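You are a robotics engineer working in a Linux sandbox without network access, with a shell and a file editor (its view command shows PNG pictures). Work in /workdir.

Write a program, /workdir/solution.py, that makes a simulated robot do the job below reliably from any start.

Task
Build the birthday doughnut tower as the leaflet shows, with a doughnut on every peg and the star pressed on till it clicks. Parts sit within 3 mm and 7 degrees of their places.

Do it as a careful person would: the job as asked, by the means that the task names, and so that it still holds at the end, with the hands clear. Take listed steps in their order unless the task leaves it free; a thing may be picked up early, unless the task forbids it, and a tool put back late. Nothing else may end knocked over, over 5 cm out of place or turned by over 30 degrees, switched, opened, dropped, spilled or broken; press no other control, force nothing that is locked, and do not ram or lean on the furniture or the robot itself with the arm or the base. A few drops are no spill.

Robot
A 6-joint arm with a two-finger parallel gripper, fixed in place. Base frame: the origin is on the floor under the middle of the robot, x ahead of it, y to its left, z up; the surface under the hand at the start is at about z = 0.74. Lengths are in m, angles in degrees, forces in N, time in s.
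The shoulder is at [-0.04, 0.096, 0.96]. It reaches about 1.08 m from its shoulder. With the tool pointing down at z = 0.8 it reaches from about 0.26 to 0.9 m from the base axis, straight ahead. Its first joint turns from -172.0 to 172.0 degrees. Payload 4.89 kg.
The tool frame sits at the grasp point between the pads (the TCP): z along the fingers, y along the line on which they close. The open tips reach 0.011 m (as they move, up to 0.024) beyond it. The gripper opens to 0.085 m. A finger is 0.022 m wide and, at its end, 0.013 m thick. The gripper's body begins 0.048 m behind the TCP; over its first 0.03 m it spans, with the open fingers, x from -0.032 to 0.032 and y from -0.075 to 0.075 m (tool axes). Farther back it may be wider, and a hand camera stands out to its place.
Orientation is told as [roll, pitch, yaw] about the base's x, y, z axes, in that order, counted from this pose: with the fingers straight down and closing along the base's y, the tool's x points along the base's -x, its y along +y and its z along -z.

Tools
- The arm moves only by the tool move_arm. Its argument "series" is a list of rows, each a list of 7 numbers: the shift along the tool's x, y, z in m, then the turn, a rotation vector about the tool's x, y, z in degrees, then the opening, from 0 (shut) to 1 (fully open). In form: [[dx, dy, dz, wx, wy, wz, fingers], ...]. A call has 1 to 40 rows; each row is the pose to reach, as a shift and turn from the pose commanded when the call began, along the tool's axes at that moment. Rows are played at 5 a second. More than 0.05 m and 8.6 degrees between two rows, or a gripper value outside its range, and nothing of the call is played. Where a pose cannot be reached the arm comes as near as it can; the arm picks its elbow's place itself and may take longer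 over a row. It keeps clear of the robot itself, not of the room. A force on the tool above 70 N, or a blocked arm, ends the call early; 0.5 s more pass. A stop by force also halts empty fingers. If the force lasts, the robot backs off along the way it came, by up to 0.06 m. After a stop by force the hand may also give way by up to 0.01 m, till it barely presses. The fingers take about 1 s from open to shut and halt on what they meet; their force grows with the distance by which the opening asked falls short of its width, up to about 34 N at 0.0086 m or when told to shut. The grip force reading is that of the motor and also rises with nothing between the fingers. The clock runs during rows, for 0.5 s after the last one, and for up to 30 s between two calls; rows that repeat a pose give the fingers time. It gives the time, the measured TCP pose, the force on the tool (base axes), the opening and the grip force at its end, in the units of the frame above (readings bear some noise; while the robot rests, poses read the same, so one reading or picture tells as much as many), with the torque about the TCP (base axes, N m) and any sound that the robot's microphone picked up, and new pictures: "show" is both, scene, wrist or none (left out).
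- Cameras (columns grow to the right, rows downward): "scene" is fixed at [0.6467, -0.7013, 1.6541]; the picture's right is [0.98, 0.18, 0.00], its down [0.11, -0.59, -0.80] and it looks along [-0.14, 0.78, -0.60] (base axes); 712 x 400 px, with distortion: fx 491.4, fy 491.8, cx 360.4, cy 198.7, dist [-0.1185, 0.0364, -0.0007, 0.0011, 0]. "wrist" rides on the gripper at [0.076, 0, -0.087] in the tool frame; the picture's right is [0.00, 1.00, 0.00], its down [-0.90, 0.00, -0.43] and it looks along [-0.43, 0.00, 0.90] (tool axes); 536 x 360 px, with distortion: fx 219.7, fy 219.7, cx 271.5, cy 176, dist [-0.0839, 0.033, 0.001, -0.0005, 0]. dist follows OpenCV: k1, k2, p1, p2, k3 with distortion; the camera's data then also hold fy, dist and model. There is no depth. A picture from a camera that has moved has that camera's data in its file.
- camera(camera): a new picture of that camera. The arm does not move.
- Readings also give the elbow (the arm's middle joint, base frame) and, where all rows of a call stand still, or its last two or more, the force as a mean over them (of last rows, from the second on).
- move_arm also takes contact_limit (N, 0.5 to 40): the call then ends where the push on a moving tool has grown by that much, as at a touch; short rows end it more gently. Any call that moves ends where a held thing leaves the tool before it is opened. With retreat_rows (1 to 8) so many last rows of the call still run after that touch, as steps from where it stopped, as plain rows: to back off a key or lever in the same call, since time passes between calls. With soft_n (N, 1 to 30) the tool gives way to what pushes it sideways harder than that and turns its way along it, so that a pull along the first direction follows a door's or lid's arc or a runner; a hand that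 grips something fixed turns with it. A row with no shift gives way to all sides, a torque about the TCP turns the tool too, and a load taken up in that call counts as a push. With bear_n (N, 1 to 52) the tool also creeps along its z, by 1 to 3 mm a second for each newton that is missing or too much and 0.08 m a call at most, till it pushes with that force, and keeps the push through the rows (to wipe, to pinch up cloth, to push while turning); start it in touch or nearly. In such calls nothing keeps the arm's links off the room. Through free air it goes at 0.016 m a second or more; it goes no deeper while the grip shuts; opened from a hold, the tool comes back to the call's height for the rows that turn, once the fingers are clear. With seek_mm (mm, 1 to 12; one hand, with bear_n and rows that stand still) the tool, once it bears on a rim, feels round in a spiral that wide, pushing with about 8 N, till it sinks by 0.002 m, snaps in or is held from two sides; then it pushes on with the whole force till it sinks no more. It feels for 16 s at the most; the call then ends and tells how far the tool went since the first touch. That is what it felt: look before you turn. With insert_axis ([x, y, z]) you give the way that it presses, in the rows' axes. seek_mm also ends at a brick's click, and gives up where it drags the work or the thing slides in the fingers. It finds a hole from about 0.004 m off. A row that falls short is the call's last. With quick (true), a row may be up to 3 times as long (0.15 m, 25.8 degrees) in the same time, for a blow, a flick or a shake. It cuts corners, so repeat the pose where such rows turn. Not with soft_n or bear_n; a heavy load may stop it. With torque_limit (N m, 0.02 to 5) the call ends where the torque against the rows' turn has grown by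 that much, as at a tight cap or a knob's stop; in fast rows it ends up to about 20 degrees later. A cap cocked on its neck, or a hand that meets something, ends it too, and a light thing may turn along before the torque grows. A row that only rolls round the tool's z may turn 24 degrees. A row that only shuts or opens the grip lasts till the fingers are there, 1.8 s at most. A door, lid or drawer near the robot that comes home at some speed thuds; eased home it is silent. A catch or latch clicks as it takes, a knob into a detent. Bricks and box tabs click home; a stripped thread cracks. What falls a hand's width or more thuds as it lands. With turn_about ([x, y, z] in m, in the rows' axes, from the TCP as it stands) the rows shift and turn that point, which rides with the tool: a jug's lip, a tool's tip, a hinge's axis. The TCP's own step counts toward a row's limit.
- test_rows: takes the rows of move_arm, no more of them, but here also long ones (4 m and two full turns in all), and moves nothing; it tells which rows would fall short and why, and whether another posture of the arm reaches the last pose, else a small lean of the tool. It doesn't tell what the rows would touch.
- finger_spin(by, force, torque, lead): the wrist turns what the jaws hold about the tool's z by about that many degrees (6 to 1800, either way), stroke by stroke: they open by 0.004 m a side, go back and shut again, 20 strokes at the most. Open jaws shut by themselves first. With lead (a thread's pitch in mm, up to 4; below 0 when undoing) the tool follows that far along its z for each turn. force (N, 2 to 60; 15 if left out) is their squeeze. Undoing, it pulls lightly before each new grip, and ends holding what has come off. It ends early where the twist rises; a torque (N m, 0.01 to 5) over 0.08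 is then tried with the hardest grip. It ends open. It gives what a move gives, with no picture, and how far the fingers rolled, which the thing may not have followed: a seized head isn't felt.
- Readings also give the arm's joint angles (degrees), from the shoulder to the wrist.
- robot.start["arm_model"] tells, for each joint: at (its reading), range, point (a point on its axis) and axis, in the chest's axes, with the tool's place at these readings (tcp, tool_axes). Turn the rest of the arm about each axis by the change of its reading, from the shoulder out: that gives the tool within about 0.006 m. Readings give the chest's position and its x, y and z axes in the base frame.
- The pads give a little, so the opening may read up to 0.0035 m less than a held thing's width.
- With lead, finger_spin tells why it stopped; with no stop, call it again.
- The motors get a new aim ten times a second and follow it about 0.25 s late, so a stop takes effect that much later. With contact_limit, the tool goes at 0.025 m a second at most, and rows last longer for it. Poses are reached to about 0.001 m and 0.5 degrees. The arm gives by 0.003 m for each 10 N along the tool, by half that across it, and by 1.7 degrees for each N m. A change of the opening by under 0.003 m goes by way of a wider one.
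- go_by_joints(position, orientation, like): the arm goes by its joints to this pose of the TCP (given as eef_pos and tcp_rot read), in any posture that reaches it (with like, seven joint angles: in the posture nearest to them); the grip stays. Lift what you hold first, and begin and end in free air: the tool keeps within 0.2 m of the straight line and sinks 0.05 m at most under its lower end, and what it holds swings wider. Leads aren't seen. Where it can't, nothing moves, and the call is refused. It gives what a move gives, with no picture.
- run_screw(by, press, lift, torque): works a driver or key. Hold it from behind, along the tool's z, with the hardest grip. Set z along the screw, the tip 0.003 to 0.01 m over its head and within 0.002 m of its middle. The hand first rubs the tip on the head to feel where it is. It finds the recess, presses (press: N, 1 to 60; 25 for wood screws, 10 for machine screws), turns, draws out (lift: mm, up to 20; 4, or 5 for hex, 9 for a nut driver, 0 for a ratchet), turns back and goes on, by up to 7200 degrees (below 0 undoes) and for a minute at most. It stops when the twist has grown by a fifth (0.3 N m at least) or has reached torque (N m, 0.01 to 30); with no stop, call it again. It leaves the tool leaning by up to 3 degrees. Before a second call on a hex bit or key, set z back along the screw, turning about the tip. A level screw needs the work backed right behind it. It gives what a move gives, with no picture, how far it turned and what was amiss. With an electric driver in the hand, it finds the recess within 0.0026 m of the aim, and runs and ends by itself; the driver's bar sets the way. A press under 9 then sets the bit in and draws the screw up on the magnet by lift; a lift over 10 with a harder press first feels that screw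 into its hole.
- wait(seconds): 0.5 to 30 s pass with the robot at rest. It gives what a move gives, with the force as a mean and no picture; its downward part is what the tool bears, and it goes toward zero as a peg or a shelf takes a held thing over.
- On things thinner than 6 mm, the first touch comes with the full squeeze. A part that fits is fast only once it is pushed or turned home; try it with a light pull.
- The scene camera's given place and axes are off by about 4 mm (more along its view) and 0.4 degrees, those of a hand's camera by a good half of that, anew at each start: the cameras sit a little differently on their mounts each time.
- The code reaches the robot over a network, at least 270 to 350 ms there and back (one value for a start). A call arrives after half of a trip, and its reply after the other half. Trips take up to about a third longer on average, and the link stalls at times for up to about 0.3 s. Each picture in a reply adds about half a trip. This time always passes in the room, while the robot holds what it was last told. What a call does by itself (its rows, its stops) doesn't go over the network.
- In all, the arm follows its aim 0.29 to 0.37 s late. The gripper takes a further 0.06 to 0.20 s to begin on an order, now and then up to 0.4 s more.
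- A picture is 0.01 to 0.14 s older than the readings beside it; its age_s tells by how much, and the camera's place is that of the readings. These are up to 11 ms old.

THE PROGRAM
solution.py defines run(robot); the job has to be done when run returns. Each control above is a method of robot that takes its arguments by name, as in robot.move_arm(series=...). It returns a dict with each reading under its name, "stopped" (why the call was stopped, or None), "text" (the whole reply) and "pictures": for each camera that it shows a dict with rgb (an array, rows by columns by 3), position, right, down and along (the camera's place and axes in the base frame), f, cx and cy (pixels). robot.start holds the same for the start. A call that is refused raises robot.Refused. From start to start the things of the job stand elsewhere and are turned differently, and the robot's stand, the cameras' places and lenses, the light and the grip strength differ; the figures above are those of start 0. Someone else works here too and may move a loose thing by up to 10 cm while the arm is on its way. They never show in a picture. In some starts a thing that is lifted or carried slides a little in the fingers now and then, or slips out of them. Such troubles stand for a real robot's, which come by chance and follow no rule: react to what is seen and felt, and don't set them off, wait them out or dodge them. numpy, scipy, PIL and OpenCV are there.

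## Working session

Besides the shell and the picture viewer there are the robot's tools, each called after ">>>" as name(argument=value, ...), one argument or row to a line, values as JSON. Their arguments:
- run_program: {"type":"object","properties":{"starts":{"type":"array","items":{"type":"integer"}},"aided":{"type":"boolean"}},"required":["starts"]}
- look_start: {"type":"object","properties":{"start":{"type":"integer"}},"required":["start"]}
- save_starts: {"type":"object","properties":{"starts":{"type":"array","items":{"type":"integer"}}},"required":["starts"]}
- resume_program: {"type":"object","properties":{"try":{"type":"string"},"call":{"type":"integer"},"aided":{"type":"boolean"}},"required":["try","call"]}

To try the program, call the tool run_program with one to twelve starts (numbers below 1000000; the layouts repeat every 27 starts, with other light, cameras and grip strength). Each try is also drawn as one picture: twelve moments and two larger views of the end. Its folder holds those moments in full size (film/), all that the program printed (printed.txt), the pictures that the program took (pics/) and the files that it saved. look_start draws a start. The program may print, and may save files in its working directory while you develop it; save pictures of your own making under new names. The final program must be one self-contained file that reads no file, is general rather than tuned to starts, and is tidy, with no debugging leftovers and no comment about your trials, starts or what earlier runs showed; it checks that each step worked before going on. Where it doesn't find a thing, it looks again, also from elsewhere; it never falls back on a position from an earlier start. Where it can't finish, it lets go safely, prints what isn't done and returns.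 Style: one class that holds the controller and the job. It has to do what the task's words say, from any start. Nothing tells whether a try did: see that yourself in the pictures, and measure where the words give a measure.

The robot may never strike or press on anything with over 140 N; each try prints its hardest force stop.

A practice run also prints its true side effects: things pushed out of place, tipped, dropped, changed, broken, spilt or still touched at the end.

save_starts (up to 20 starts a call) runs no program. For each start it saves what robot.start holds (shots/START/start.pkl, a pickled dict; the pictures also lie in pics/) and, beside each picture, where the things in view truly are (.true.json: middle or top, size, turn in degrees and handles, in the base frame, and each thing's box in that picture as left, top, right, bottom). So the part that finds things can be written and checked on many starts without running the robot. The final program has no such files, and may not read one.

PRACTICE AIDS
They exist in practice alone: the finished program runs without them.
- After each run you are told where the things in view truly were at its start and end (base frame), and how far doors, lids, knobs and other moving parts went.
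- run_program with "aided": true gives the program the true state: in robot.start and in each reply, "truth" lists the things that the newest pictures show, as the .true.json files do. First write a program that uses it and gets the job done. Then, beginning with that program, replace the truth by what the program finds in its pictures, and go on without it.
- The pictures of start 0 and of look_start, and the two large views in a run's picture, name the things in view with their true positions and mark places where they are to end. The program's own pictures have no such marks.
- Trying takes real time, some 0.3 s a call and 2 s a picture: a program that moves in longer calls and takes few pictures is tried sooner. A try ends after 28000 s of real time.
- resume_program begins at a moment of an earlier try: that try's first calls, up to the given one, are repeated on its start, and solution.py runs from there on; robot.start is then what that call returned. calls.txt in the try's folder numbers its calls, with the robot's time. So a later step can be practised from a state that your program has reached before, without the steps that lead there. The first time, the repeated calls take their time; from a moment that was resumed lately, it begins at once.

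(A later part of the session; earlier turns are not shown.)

>>> run_program(
  starts=[1,5,8,11,20,18,24,2,4,12,21,7],
  aided=true,
)

```text
start 1: the program ran to its end; ended at 1844 s after 639 calls; force stops 0; side effects: none; picture: runs/013_start1/film.png
truly, at the start (base frame, m): round tower base middle [0.509, 0.382, 0.758], turned -45.0 degrees; long pillar middle [0.699, 0.432, 0.783], turned -140.0 degrees; middle plate middle [0.757, 0.255, 0.762], turned -45.0 degrees; short pillar middle [0.488, 0.164, 0.752], turned 168.0 degrees; top plate middle [0.615, 0.091, 0.788], turned 137.0 degrees; chocolate doughnut middle [0.196, 0.566, 0.755], turned -172.0 degrees; chocolate doughnut middle [0.301, 0.566, 0.755], turned 93.0 degrees; chocolate doughnut middle [0.41, 0.923, 0.751], turned -49.0 degrees; chocolate doughnut middle [0.458, 0.619, 0.755], turned -150.0 degrees; chocolate doughnut middle [0.301, 0.462, 0.755], turned -66.0 degrees; chocolate doughnut middle [0.341, 0.707, 0.755], turned -14.0 degrees; chocolate doughnut middle [0.196, 0.671, 0.755], turned -13.0 degrees; chocolate doughnut middle [0.114, 0.746, 0.751], turned 128.0 degrees; pink doughnut middle [0.144, 0.619, 0.755], turned 135.0 degrees; pink doughnut middle [0.353, 0.514, 0.755], turned 146.0 degrees; pink doughnut middle [0.229, 0.903, 0.751], turned 93.0 degrees
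truly, at the end (base frame, m): round tower base middle [0.509, 0.382, 0.758], turned -45.0 degrees; middle plate middle [0.51, 0.383, 0.821], turned -45.0 degrees; short pillar middle [0.51, 0.383, 0.851], turned -47.0 degrees; top plate middle [0.51, 0.384, 0.899], turned 133.0 degrees; chocolate doughnut middle [0.591, 0.348, 0.767], turned 130.0 degrees; chocolate doughnut middle [0.474, 0.299, 0.767], turned 26.0 degrees; chocolate doughnut middle [0.427, 0.347, 0.767], turned -12.0 degrees; chocolate doughnut middle [0.473, 0.465, 0.767], turned -154.0 degrees; chocolate doughnut middle [0.425, 0.417, 0.767], turned -121.0 degrees; chocolate doughnut middle [0.593, 0.415, 0.767], turned 13.0 degrees; chocolate doughnut middle [0.542, 0.465, 0.767], turned -80.0 degrees; chocolate doughnut middle [0.542, 0.3, 0.767], turned 52.0 degrees; pink doughnut middle [0.455, 0.382, 0.825], turned 92.0 degrees; pink doughnut middle [0.561, 0.383, 0.825], turned 56.0 degrees; pink doughnut middle [0.509, 0.328, 0.825], turned 85.0 degrees; pink doughnut middle [0.51, 0.434, 0.825], turned 39.0 degrees
Setback: the star would not go into its place.
Setback: the star would not go into its place.
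Setback: the star would not go into its place.
The tower is built, and the star has clicked.

start 5: the program ran to its end; ended at 1364 s after 499 calls; force stops 0; side effects: none; picture: runs/013_start5/film.png
truly, at the start (base frame, m): round tower base middle [0.58, 0.382, 0.758], turned -45.0 degrees; long pillar middle [0.684, 0.097, 0.792], turned -155.0 degrees; middle plate middle [0.828, 0.255, 0.762], turned -45.0 degrees; short pillar middle [0.709, 0.066, 0.77], turned -47.0 degrees; top plate middle [0.793, 0.012, 0.779], turned -57.0 degrees; chocolate doughnut middle [0.267, 0.566, 0.755], turned -172.0 degrees; chocolate doughnut middle [0.371, 0.566, 0.755], turned 93.0 degrees; chocolate doughnut middle [0.319, 0.723, 0.755], turned -161.0 degrees; chocolate doughnut middle [0.498, 0.574, 0.755], turned -147.0 degrees; chocolate doughnut middle [0.371, 0.462, 0.755], turned -66.0 degrees; chocolate doughnut middle [0.491, 0.865, 0.751], turned 102.0 degrees; chocolate doughnut middle [0.275, 0.874, 0.751], turned -4.0 degrees; chocolate doughnut middle [0.424, 0.619, 0.755], turned -55.0 degrees; pink doughnut middle [0.173, 0.748, 0.751], turned 6.0 degrees; pink doughnut middle [0.424, 0.514, 0.755], turned 146.0 degrees; pink doughnut middle [0.371, 0.671, 0.755], turned -108.0 degrees
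truly, at the end (base frame, m): round tower base middle [0.58, 0.382, 0.758], turned -45.0 degrees; middle plate middle [0.58, 0.382, 0.821], turned -46.0 degrees; top plate middle [0.58, 0.382, 0.899], turned -46.0 degrees; chocolate doughnut middle [0.614, 0.465, 0.767], turned 128.0 degrees; chocolate doughnut middle [0.662, 0.347, 0.767], turned 24.0 degrees; chocolate doughnut middle [0.545, 0.299, 0.767], turned 87.0 degrees; chocolate doughnut middle [0.545, 0.465, 0.767], turned 143.0 degrees; chocolate doughnut middle [0.496, 0.347, 0.767], turned -40.0 degrees; chocolate doughnut middle [0.662, 0.418, 0.767], turned -13.0 degrees; chocolate doughnut middle [0.497, 0.416, 0.767], turned -48.0 degrees; chocolate doughnut middle [0.614, 0.299, 0.767], turned -139.0 degrees; pink doughnut middle [0.581, 0.435, 0.825], turned 23.0 degrees; pink doughnut middle [0.528, 0.383, 0.825], turned -166.0 degrees; pink doughnut middle [0.633, 0.381, 0.825], turned -140.0 degrees; pink doughnut middle [0.58, 0.328, 0.825], turned -114.0 degrees; white doughnut middle [0.579, 0.382, 0.889], turned -140.0 degrees
The tower is built, and the star has clicked.

start 8: the program ran to its end; ended at 1344 s after 493 calls; force stops 0; side effects: none; picture: runs/013_start8/film.png
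truly, at the start (base frame, m): round tower base middle [0.59, 0.409, 0.758], turned -48.0 degrees; long pillar middle [0.749, 0.189, 0.792], turned -99.0 degrees; middle plate middle [0.91, 0.267, 0.762], turned -133.0 degrees; short pillar middle [0.669, 0.238, 0.77], turned 144.0 degrees; top plate middle [0.861, 0.053, 0.779], turned 157.0 degrees; chocolate doughnut middle [0.304, 0.911, 0.751], turned 143.0 degrees; chocolate doughnut middle [0.612, 0.794, 0.751], turned -46.0 degrees; chocolate doughnut middle [0.354, 0.759, 0.755], turned -161.0 degrees; chocolate doughnut middle [0.564, 0.654, 0.755], turned -150.0 degrees; chocolate doughnut middle [0.407, 0.497, 0.755], turned -66.0 degrees; chocolate doughnut middle [0.407, 0.811, 0.755], turned 51.0 degrees; chocolate doughnut middle [0.221, 0.77, 0.751], turned -53.0 degrees; chocolate doughnut middle [0.459, 0.654, 0.755], turned -55.0 degrees; pink doughnut middle [0.25, 0.654, 0.755], turned 135.0 degrees; pink doughnut middle [0.459, 0.549, 0.755], turned 146.0 degrees; pink doughnut middle [0.407, 0.706, 0.755], turned -108.0 degrees
truly, at the end (base frame, m): round tower base middle [0.59, 0.409, 0.758], turned -48.0 degrees; middle plate middle [0.591, 0.409, 0.821], turned -138.0 degrees; short pillar middle [0.591, 0.409, 0.851], turned 131.0 degrees; top plate middle [0.591, 0.409, 0.899], turned -138.0 degrees; chocolate doughnut middle [0.506, 0.379, 0.767], turned 146.0 degrees; chocolate doughnut middle [0.675, 0.44, 0.767], turned -144.0 degrees; chocolate doughnut middle [0.629, 0.489, 0.767], turned -137.0 degrees; chocolate doughnut middle [0.62, 0.324, 0.767], turned 123.0 degrees; chocolate doughnut middle [0.509, 0.446, 0.767], turned -32.0 degrees; chocolate doughnut middle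 [0.56, 0.492, 0.767], turned 79.0 degrees; chocolate doughnut middle [0.671, 0.37, 0.767], turned -103.0 degrees; chocolate doughnut middle [0.552, 0.327, 0.767], turned -122.0 degrees; pink doughnut middle [0.538, 0.412, 0.825], turned 105.0 degrees; pink doughnut middle [0.645, 0.406, 0.825], turned -171.0 degrees; pink doughnut middle [0.595, 0.462, 0.825], turned -83.0 degrees; pink doughnut middle [0.589, 0.357, 0.825], turned 171.0 degrees
The tower is built, and the star has clicked.

start 11: the program ran to its end; ended at 1396 s after 512 calls; force stops 0; side effects: none; picture: runs/013_start11/film.png
truly, at the start (base frame, m): round tower base middle [0.417, 0.454, 0.758], turned -44.0 degrees; long pillar middle [0.719, 0.429, 0.792], turned -8.0 degrees; middle plate middle [0.784, 0.328, 0.762], turned -42.0 degrees; short pillar middle [0.759, 0.195, 0.752], turned -17.0 degrees; top plate middle [0.649, 0.111, 0.783], turned -19.0 degrees; chocolate doughnut middle [0.345, 0.944, 0.751], turned 136.0 degrees; chocolate doughnut middle [0.23, 0.637, 0.755], turned 93.0 degrees; chocolate doughnut middle [0.177, 0.794, 0.755], turned -161.0 degrees; chocolate doughnut middle [0.387, 0.689, 0.755], turned -150.0 degrees; chocolate doughnut middle [0.543, 0.597, 0.751], turned -91.0 degrees; chocolate doughnut middle [0.23, 0.846, 0.755], turned 51.0 degrees; chocolate doughnut middle [0.113, 0.924, 0.751], turned -105.0 degrees; chocolate doughnut middle [0.282, 0.689, 0.755], turned -55.0 degrees; pink doughnut middle [0.035, 0.866, 0.751], turned -139.0 degrees; pink doughnut middle [0.282, 0.585, 0.755], turned 146.0 degrees; pink doughnut middle [0.23, 0.742, 0.755], turned -108.0 degrees
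truly, at the end (base frame, m): round tower base middle [0.417, 0.454, 0.758], turned -44.0 degrees; middle plate middle [0.417, 0.454, 0.821], turned -44.0 degrees; short pillar middle [0.417, 0.454, 0.851], turned -47.0 degrees; top plate middle [0.418, 0.453, 0.899], turned 42.0 degrees; chocolate doughnut middle [0.5, 0.49, 0.767], turned -170.0 degrees; chocolate doughnut middle [0.381, 0.536, 0.767], turned 47.0 degrees; chocolate doughnut middle [0.449, 0.537, 0.767], turned -133.0 degrees; chocolate doughnut middle [0.334, 0.486, 0.767], turned 164.0 degrees; chocolate doughnut middle [0.5, 0.42, 0.767], turned -97.0 degrees; chocolate doughnut middle [0.452, 0.371, 0.767], turned -11.0 degrees; chocolate doughnut middle [0.335, 0.418, 0.767], turned -95.0 degrees; chocolate doughnut middle [0.384, 0.369, 0.767], turned -101.0 degrees; pink doughnut middle [0.418, 0.401, 0.825], turned -165.0 degrees; pink doughnut middle [0.472, 0.456, 0.825], turned 73.0 degrees; pink doughnut middle [0.364, 0.454, 0.825], turned -128.0 degrees; pink doughnut middle [0.417, 0.507, 0.825], turned -179.0 degrees
The tower is built, and the star has clicked.

start 20: the program ran to its end; ended at 1322 s after 478 calls; force stops 0; side effects: none; picture: runs/013_start20/film.png
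truly, at the start (base frame, m): round tower base middle [0.565, 0.364, 0.758], turned -50.0 degrees; long pillar middle [0.601, 0.137, 0.783], turned -132.0 degrees; middle plate middle [0.848, 0.261, 0.762], turned -47.0 degrees; short pillar middle [0.623, 0.119, 0.752], turned 70.0 degrees; top plate middle [0.735, 0.17, 0.788], turned -49.0 degrees; chocolate doughnut middle [0.267, 0.566, 0.755], turned -172.0 degrees; chocolate doughnut middle [0.238, 0.754, 0.751], turned 136.0 degrees; chocolate doughnut middle [0.528, 0.619, 0.755], turned -150.0 degrees; chocolate doughnut middle [0.371, 0.462, 0.755], turned -66.0 degrees; chocolate doughnut middle [0.52, 0.921, 0.751], turned -70.0 degrees; chocolate doughnut middle [0.387, 0.908, 0.751], turned 140.0 degrees; chocolate doughnut middle [0.424, 0.619, 0.755], turned -55.0 degrees; pink doughnut middle [0.156, 0.688, 0.751], turned 23.0 degrees; pink doughnut middle [0.452, 0.534, 0.755], turned 65.0 degrees; pink doughnut middle [0.476, 0.829, 0.751], turned 137.0 degrees; pink doughnut middle [0.476, 0.671, 0.755], turned 157.0 degrees
truly, at the end (base frame, m): round tower base middle [0.565, 0.364, 0.758], turned -50.0 degrees; middle plate middle [0.565, 0.365, 0.821], turned -50.0 degrees; short pillar middle [0.565, 0.364, 0.851], turned 126.0 degrees; top plate middle [0.565, 0.364, 0.899], turned -54.0 degrees; chocolate doughnut middle [0.644, 0.323, 0.767], turned 121.0 degrees; chocolate doughnut middle [0.605, 0.444, 0.767], turned 37.0 degrees; chocolate doughnut middle [0.591, 0.279, 0.767], turned 120.0 degrees; chocolate doughnut middle [0.536, 0.449, 0.767], turned 144.0 degrees; chocolate doughnut middle [0.484, 0.406, 0.767], turned -34.0 degrees; chocolate doughnut middle [0.65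, 0.392, 0.767], turned 124.0 degrees; chocolate doughnut middle [0.479, 0.336, 0.767], turned 166.0 degrees; chocolate doughnut middle [0.524, 0.285, 0.767], turned -85.0 degrees; pink doughnut middle [0.512, 0.369, 0.825], turned -32.0 degrees; pink doughnut middle [0.618, 0.359, 0.825], turned 43.0 degrees; pink doughnut middle [0.56, 0.312, 0.825], turned 160.0 degrees; pink doughnut middle [0.57, 0.418, 0.825], turned -169.0 degrees
Setback: the fingers met something on the way to the chocolate.
Setback: the fingers met something on the way to the chocolate.
The tower is built, and the star has clicked.

start 18: the program ran to its end; ended at 1406 s after 533 calls; force stops 0; side effects: none; picture: runs/013_start18/film.png
truly, at the start (base frame, m): round tower base middle [0.362, 0.446, 0.758], turned -48.0 degrees; long pillar middle [0.502, 0.188, 0.792], turned -92.0 degrees; middle plate middle [0.703, 0.243, 0.762], turned -132.0 degrees; short pillar middle [0.596, 0.435, 0.77], turned 148.0 degrees; top plate middle [0.571, 0.084, 0.782], turned 12.0 degrees; chocolate doughnut middle [0.054, 0.637, 0.755], turned -172.0 degrees; chocolate doughnut middle [-0.044, 0.852, 0.751], turned 118.0 degrees; chocolate doughnut middle [0.366, 0.883, 0.751], turned -76.0 degrees; chocolate doughnut middle [0.316, 0.689, 0.755], turned -150.0 degrees; chocolate doughnut middle [0.057, 0.766, 0.755], turned -17.0 degrees; chocolate doughnut middle [-0.119, 0.746, 0.751], turned 31.0 degrees; chocolate doughnut middle [0.1, 0.961, 0.751], turned -37.0 degrees; chocolate doughnut middle [0.211, 0.689, 0.755], turned -55.0 degrees; pink doughnut middle [0.002, 0.689, 0.755], turned 135.0 degrees; pink doughnut middle [0.252, 0.607, 0.755], turned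 180.0 degrees; pink doughnut middle [0.159, 0.742, 0.755], turned -108.0 degrees
truly, at the end (base frame, m): round tower base middle [0.362, 0.447, 0.758], turned -48.0 degrees; middle plate middle [0.362, 0.448, 0.821], turned -138.0 degrees; short pillar middle [0.362, 0.447, 0.851], turned 127.0 degrees; top plate middle [0.362, 0.448, 0.899], turned 41.0 degrees; chocolate doughnut middle [0.277, 0.416, 0.767], turned 140.0 degrees; chocolate doughnut middle [0.28, 0.485, 0.767], turned 56.0 degrees; chocolate doughnut middle [0.323, 0.366, 0.767], turned -144.0 degrees; chocolate doughnut middle [0.33, 0.531, 0.767], turned 175.0 degrees; chocolate doughnut middle [0.392, 0.362, 0.767], turned -31.0 degrees; chocolate doughnut middle [0.4, 0.529, 0.767], turned -38.0 degrees; chocolate doughnut middle [0.447, 0.477, 0.767], turned -4.0 degrees; chocolate doughnut middle [0.442, 0.408, 0.767], turned -116.0 degrees; pink doughnut middle [0.309, 0.45, 0.825], turned 88.0 degrees; pink doughnut middle [0.365, 0.501, 0.825], turned 173.0 degrees; pink doughnut middle [0.414, 0.445, 0.825], turned -176.0 degrees; pink doughnut middle [0.359, 0.393, 0.825], turned 170.0 degrees
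The tower is built, and the star has clicked.

start 24: the program ran to its end; ended at 1304 s after 477 calls; force stops 0; side effects: none; picture: runs/013_start24/film.png
truly, at the start (base frame, m): round tower base middle [0.474, 0.488, 0.758], turned -45.0 degrees; long pillar middle [0.613, 0.466, 0.759], turned 50.0 degrees; middle plate middle [0.726, 0.362, 0.762], turned -44.0 degrees; short pillar middle [0.631, 0.18, 0.77], turned -176.0 degrees; top plate middle [0.525, 0.269, 0.788], turned 128.0 degrees; chocolate doughnut middle [0.306, 0.863, 0.755], turned 7.0 degrees; chocolate doughnut middle [0.265, 0.672, 0.755], turned 93.0 degrees; chocolate doughnut middle [0.151, 0.944, 0.751], turned -127.0 degrees; chocolate doughnut middle [0.422, 0.725, 0.755], turned -150.0 degrees; chocolate doughnut middle [0.272, 0.554, 0.755], turned 136.0 degrees; chocolate doughnut middle [0.503, 0.898, 0.751], turned -58.0 degrees; chocolate doughnut middle [0.161, 0.777, 0.755], turned -13.0 degrees; chocolate doughnut middle [0.317, 0.725, 0.755], turned -55.0 degrees; pink doughnut middle [0.108, 0.725, 0.755], turned 135.0 degrees; pink doughnut middle [0.317, 0.62, 0.755], turned 146.0 degrees; pink doughnut middle [0.265, 0.777, 0.755], turned -108.0 degrees
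truly, at the end (base frame, m): round tower base middle [0.474, 0.488, 0.758], turned -45.0 degrees; middle plate middle [0.474, 0.488, 0.821], turned -46.0 degrees; short pillar middle [0.474, 0.488, 0.851], turned -137.0 degrees; top plate middle [0.473, 0.488, 0.899], turned 135.0 degrees; chocolate doughnut middle [0.509, 0.405, 0.767], turned -13.0 degrees; chocolate doughnut middle [0.391, 0.522, 0.767], turned 52.0 degrees; chocolate doughnut middle [0.39, 0.453, 0.767], turned -39.0 degrees; chocolate doughnut middle [0.508, 0.571, 0.767], turned 147.0 degrees; chocolate doughnut middle [0.439, 0.57, 0.767], turned 121.0 degrees; chocolate doughnut middle [0.557, 0.521, 0.767], turned 34.0 degrees; chocolate doughnut middle [0.556, 0.453, 0.767], turned -48.0 degrees; chocolate doughnut middle [0.439, 0.405, 0.767], turned -112.0 degrees; pink doughnut middle [0.42, 0.488, 0.825], turned 104.0 degrees; pink doughnut middle [0.528, 0.487, 0.825], turned 73.0 degrees; pink doughnut middle [0.475, 0.541, 0.825], turned -90.0 degrees; pink doughnut middle [0.473, 0.435, 0.825], turned 178.0 degrees
Setback: the fingers did not get the chocolate.
The tower is built, and the star has clicked.

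start 2: the program ran to its end; ended at 1455 s after 510 calls; force stops 0; side effects: none; picture: runs/013_start2/film.png
truly, at the start (base frame, m): round tower base middle [0.58, 0.382, 0.758], turned -45.0 degrees; long pillar middle [0.738, 0.518, 0.783], turned 56.0 degrees; middle plate middle [0.838, 0.265, 0.762], turned -48.0 degrees; short pillar middle [0.604, 0.137, 0.752], turned 162.0 degrees; top plate middle [0.738, 0.073, 0.788], turned -160.0 degrees; chocolate doughnut middle [0.151, 0.733, 0.751], turned -123.0 degrees; chocolate doughnut middle [0.371, 0.566, 0.755], turned 93.0 degrees; chocolate doughnut middle [0.358, 0.711, 0.755], turned 162.0 degrees; chocolate doughnut middle [0.528, 0.619, 0.755], turned -150.0 degrees; chocolate doughnut middle [0.371, 0.462, 0.755], turned -66.0 degrees; chocolate doughnut middle [0.326, 0.879, 0.751], turned -32.0 degrees; chocolate doughnut middle [0.202, 0.798, 0.751], turned 34.0 degrees; chocolate doughnut middle [0.598, 0.798, 0.751], turned -5.0 degrees; pink doughnut middle [0.214, 0.619, 0.755], turned 135.0 degrees; pink doughnut middle [0.424, 0.514, 0.755], turned 146.0 degrees; pink doughnut middle [0.457, 0.864, 0.751], turned 150.0 degrees
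truly, at the end (base frame, m): round tower base middle [0.58, 0.382, 0.758], turned -45.0 degrees; middle plate middle [0.58, 0.382, 0.821], turned -45.0 degrees; short pillar middle [0.579, 0.382, 0.851], turned 43.0 degrees; top plate middle [0.579, 0.381, 0.899], turned -138.0 degrees; chocolate doughnut middle [0.661, 0.347, 0.767], turned 145.0 degrees; chocolate doughnut middle [0.613, 0.465, 0.767], turned 30.0 degrees; chocolate doughnut middle [0.545, 0.465, 0.767], turned 130.0 degrees; chocolate doughnut middle [0.613, 0.299, 0.767], turned 103.0 degrees; chocolate doughnut middle [0.496, 0.348, 0.767], turned -41.0 degrees; chocolate doughnut middle [0.544, 0.299, 0.767], turned -100.0 degrees; chocolate doughnut middle [0.495, 0.416, 0.767], turned 0.0 degrees; chocolate doughnut middle [0.662, 0.417, 0.767], turned -97.0 degrees; pink doughnut middle [0.632, 0.382, 0.825], turned 96.0 degrees; pink doughnut middle [0.526, 0.383, 0.825], turned -168.0 degrees; pink doughnut middle [0.578, 0.329, 0.825], turned 167.0 degrees; pink doughnut middle [0.58, 0.435, 0.825], turned -164.0 degrees
The tower is built, and the star has clicked.

start 4: the program ran to its end; ended at 1420 s after 506 calls; force stops 0; side effects: none; picture: runs/013_start4/film.png
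truly, at the start (base frame, m): round tower base middle [0.425, 0.371, 0.758], turned -50.0 degrees; long pillar middle [0.573, 0.471, 0.783], turned -14.0 degrees; middle plate middle [0.717, 0.252, 0.762], turned 28.0 degrees; short pillar middle [0.41, 0.185, 0.752], turned -169.0 degrees; top plate middle [0.692, 0.045, 0.779], turned 73.0 degrees; chocolate doughnut middle [0.125, 0.566, 0.755], turned -172.0 degrees; chocolate doughnut middle [-0.017, 0.672, 0.751], turned -53.0 degrees; chocolate doughnut middle [0.226, 0.733, 0.755], turned 96.0 degrees; chocolate doughnut middle [0.154, 0.862, 0.751], turned 162.0 degrees; chocolate doughnut middle [0.23, 0.462, 0.755], turned -66.0 degrees; chocolate doughnut middle [0.463, 0.825, 0.751], turned 29.0 degrees; chocolate doughnut middle [0.125, 0.671, 0.755], turned -13.0 degrees; chocolate doughnut middle [0.282, 0.619, 0.755], turned -55.0 degrees; pink doughnut middle [0.073, 0.619, 0.755], turned 135.0 degrees; pink doughnut middle [0.282, 0.514, 0.755], turned 146.0 degrees; pink doughnut middle [0.491, 0.573, 0.751], turned 150.0 degrees
truly, at the end (base frame, m): round tower base middle [0.425, 0.371, 0.758], turned -50.0 degrees; middle plate middle [0.425, 0.37, 0.821], turned 40.0 degrees; short pillar middle [0.425, 0.37, 0.851], turned -52.0 degrees; top plate middle [0.425, 0.37, 0.899], turned 127.0 degrees; chocolate doughnut middle [0.345, 0.411, 0.767], turned 135.0 degrees; chocolate doughnut middle [0.453, 0.285, 0.767], turned -114.0 degrees; chocolate doughnut middle [0.465, 0.45, 0.767], turned 50.0 degrees; chocolate doughnut middle [0.34, 0.343, 0.767], turned 173.0 degrees; chocolate doughnut middle [0.397, 0.456, 0.767], turned -123.0 degrees; chocolate doughnut middle [0.511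, 0.399, 0.767], turned -119.0 degrees; chocolate doughnut middle [0.505, 0.329, 0.767], turned -67.0 degrees; chocolate doughnut middle [0.385, 0.291, 0.767], turned -164.0 degrees; pink doughnut middle [0.373, 0.375, 0.825], turned 81.0 degrees; pink doughnut middle [0.478, 0.366, 0.825], turned 73.0 degrees; pink doughnut middle [0.431, 0.422, 0.825], turned -169.0 degrees; pink doughnut middle [0.421, 0.317, 0.825], turned -5.0 degrees
Setback: the fingers did not get the chocolate.
The tower is built, and the star has clicked.

start 12: the program ran to its end; ended at 1329 s after 496 calls; force stops 0; side effects: none; picture: runs/013_start12/film.png
truly, at the start (base frame, m): round tower base middle [0.536, 0.35, 0.758], turned -46.0 degrees; long pillar middle [0.613, 0.531, 0.783], turned -81.0 degrees; middle plate middle [0.848, 0.192, 0.762], turned 57.0 degrees; short pillar middle [0.657, 0.505, 0.761], turned -41.0 degrees; top plate middle [0.707, 0.035, 0.788], turned 64.0 degrees; chocolate doughnut middle [0.231, 0.531, 0.755], turned -172.0 degrees; chocolate doughnut middle [0.336, 0.531, 0.755], turned 93.0 degrees; chocolate doughnut middle [0.106, 0.64, 0.751], turned -20.0 degrees; chocolate doughnut middle [0.493, 0.583, 0.755], turned -150.0 degrees; chocolate doughnut middle [0.336, 0.426, 0.755], turned -66.0 degrees; chocolate doughnut middle [0.305, 0.724, 0.755], turned 138.0 degrees; chocolate doughnut middle [0.46, 0.775, 0.751], turned 78.0 degrees; chocolate doughnut middle [0.254, 0.809, 0.751], turned 55.0 degrees; pink doughnut middle [0.174, 0.729, 0.751], turned 0.0 degrees; pink doughnut middle [0.388, 0.479, 0.755], turned 146.0 degrees; pink doughnut middle [0.336, 0.636, 0.755], turned -108.0 degrees
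truly, at the end (base frame, m): round tower base middle [0.536, 0.35, 0.758], turned -46.0 degrees; middle plate middle [0.536, 0.35, 0.821], turned 44.0 degrees; short pillar middle [0.536, 0.35, 0.851], turned -47.0 degrees; top plate middle [0.535, 0.35, 0.899], turned 133.0 degrees; chocolate doughnut middle [0.571, 0.432, 0.767], turned 125.0 degrees; chocolate doughnut middle [0.617, 0.314, 0.767], turned 25.0 degrees; chocolate doughnut middle [0.567, 0.266, 0.767], turned -96.0 degrees; chocolate doughnut middle [0.453, 0.387, 0.767], turned -105.0 degrees; chocolate doughnut middle [0.451, 0.317, 0.767], turned -129.0 degrees; chocolate doughnut middle [0.503, 0.434, 0.767], turned 101.0 degrees; chocolate doughnut middle [0.619, 0.382, 0.767], turned 119.0 degrees; chocolate doughnut middle [0.499, 0.268, 0.767], turned -14.0 degrees; pink doughnut middle [0.537, 0.402, 0.825], turned 9.0 degrees; pink doughnut middle [0.483, 0.351, 0.825], turned -172.0 degrees; pink doughnut middle [0.589, 0.349, 0.825], turned -85.0 degrees; pink doughnut middle [0.534, 0.297, 0.825], turned -165.0 degrees
Setback: the pink is not where it was.
The tower is built, and the star has clicked.

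start 21: the program ran to its end; ended at 1212 s after 441 calls; force stops 0; side effects: none; picture: runs/013_start21/film.png
truly, at the start (base frame, m): round tower base middle [0.474, 0.488, 0.758], turned -45.0 degrees; long pillar middle [0.526, 0.296, 0.792], turned 31.0 degrees; middle plate middle [0.736, 0.37, 0.762], turned -44.0 degrees; short pillar middle [0.67, 0.533, 0.761], turned -102.0 degrees; top plate middle [0.675, 0.122, 0.783], turned -46.0 degrees; chocolate doughnut middle [0.161, 0.672, 0.755], turned -172.0 degrees; chocolate doughnut middle [0.178, 0.959, 0.751], turned 175.0 degrees; chocolate doughnut middle [0.258, 0.818, 0.755], turned 87.0 degrees; chocolate doughnut middle [0.579, 0.63, 0.751], turned 143.0 degrees; chocolate doughnut middle [0.433, 0.726, 0.755], turned -54.0 degrees; chocolate doughnut middle [0.399, 0.929, 0.751], turned 105.0 degrees; chocolate doughnut middle [0.161, 0.777, 0.755], turned -13.0 degrees; chocolate doughnut middle [0.317, 0.725, 0.755], turned -55.0 degrees; pink doughnut middle [0.108, 0.725, 0.755], turned 135.0 degrees; pink doughnut middle [0.317, 0.62, 0.755], turned 146.0 degrees; pink doughnut middle [0.087, 0.86, 0.751], turned -70.0 degrees
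truly, at the end (base frame, m): round tower base middle [0.474, 0.488, 0.758], turned -45.0 degrees; middle plate middle [0.474, 0.488, 0.821], turned -46.0 degrees; top plate middle [0.475, 0.488, 0.899], turned -45.0 degrees; chocolate doughnut middle [0.391, 0.522, 0.767], turned 139.0 degrees; chocolate doughnut middle [0.391, 0.453, 0.767], turned -158.0 degrees; chocolate doughnut middle [0.508, 0.571, 0.767], turned 40.0 degrees; chocolate doughnut middle [0.508, 0.404, 0.767], turned 123.0 degrees; chocolate doughnut middle [0.557, 0.453, 0.767], turned -104.0 degrees; chocolate doughnut middle [0.557, 0.522, 0.767], turned 166.0 degrees; chocolate doughnut middle [0.44, 0.405, 0.767], turned 29.0 degrees; chocolate doughnut middle [0.439, 0.571, 0.767], turned -69.0 degrees; pink doughnut middle [0.474, 0.434, 0.825], turned 93.0 degrees; pink doughnut middle [0.528, 0.487, 0.825], turned 71.0 degrees; pink doughnut middle [0.475, 0.541, 0.825], turned -66.0 degrees; pink doughnut middle [0.421, 0.489, 0.825], turned 99.0 degrees; white doughnut middle [0.475, 0.488, 0.889], turned 105.0 degrees
The tower is built, and the star has clicked.

start 7: the program ran to its end; ended at 1268 s after 484 calls; force stops 0; side effects: none; picture: runs/013_start7/film.png
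truly, at the start (base frame, m): round tower base middle [0.538, 0.407, 0.758], turned -45.0 degrees; long pillar middle [0.71, 0.157, 0.792], turned -175.0 degrees; middle plate middle [0.785, 0.294, 0.762], turned -41.0 degrees; short pillar middle [0.578, 0.212, 0.77], turned -126.0 degrees; top plate middle [0.774, 0.03, 0.779], turned -14.0 degrees; chocolate doughnut middle [0.105, 0.73, 0.751], turned -118.0 degrees; chocolate doughnut middle [0.336, 0.602, 0.755], turned 93.0 degrees; chocolate doughnut middle [0.174, 0.791, 0.751], turned -98.0 degrees; chocolate doughnut middle [0.493, 0.654, 0.755], turned -150.0 degrees; chocolate doughnut middle [0.336, 0.497, 0.755], turned -66.0 degrees; chocolate doughnut middle [0.276, 0.913, 0.751], turned 86.0 degrees; chocolate doughnut middle [0.34, 0.812, 0.755], turned 20.0 degrees; chocolate doughnut middle [0.388, 0.654, 0.755], turned -55.0 degrees; pink doughnut middle [0.179, 0.654, 0.755], turned 135.0 degrees; pink doughnut middle [0.388, 0.549, 0.755], turned 146.0 degrees; pink doughnut middle [0.336, 0.706, 0.755], turned -108.0 degrees
truly, at the end (base frame, m): round tower base middle [0.538, 0.407, 0.758], turned -45.0 degrees; middle plate middle [0.538, 0.406, 0.821], turned -44.0 degrees; short pillar middle [0.538, 0.407, 0.851], turned -46.0 degrees; top plate middle [0.538, 0.407, 0.899], turned 47.0 degrees; chocolate doughnut middle [0.571, 0.49, 0.767], turned -166.0 degrees; chocolate doughnut middle [0.621, 0.372, 0.767], turned 27.0 degrees; chocolate doughnut middle [0.572, 0.324, 0.767], turned -165.0 degrees; chocolate doughnut middle [0.503, 0.489, 0.767], turned 164.0 degrees; chocolate doughnut middle [0.454, 0.441, 0.767], turned -35.0 degrees; chocolate doughnut middle [0.621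, 0.441, 0.767], turned 100.0 degrees; chocolate doughnut middle [0.455, 0.372, 0.767], turned 90.0 degrees; chocolate doughnut middle [0.504, 0.324, 0.767], turned -118.0 degrees; pink doughnut middle [0.485, 0.406, 0.825], turned 107.0 degrees; pink doughnut middle [0.591, 0.407, 0.825], turned 58.0 degrees; pink doughnut middle [0.537, 0.459, 0.825], turned -81.0 degrees; pink doughnut middle [0.538, 0.353, 0.825], turned -170.0 degrees
The tower is built, and the star has clicked.
```

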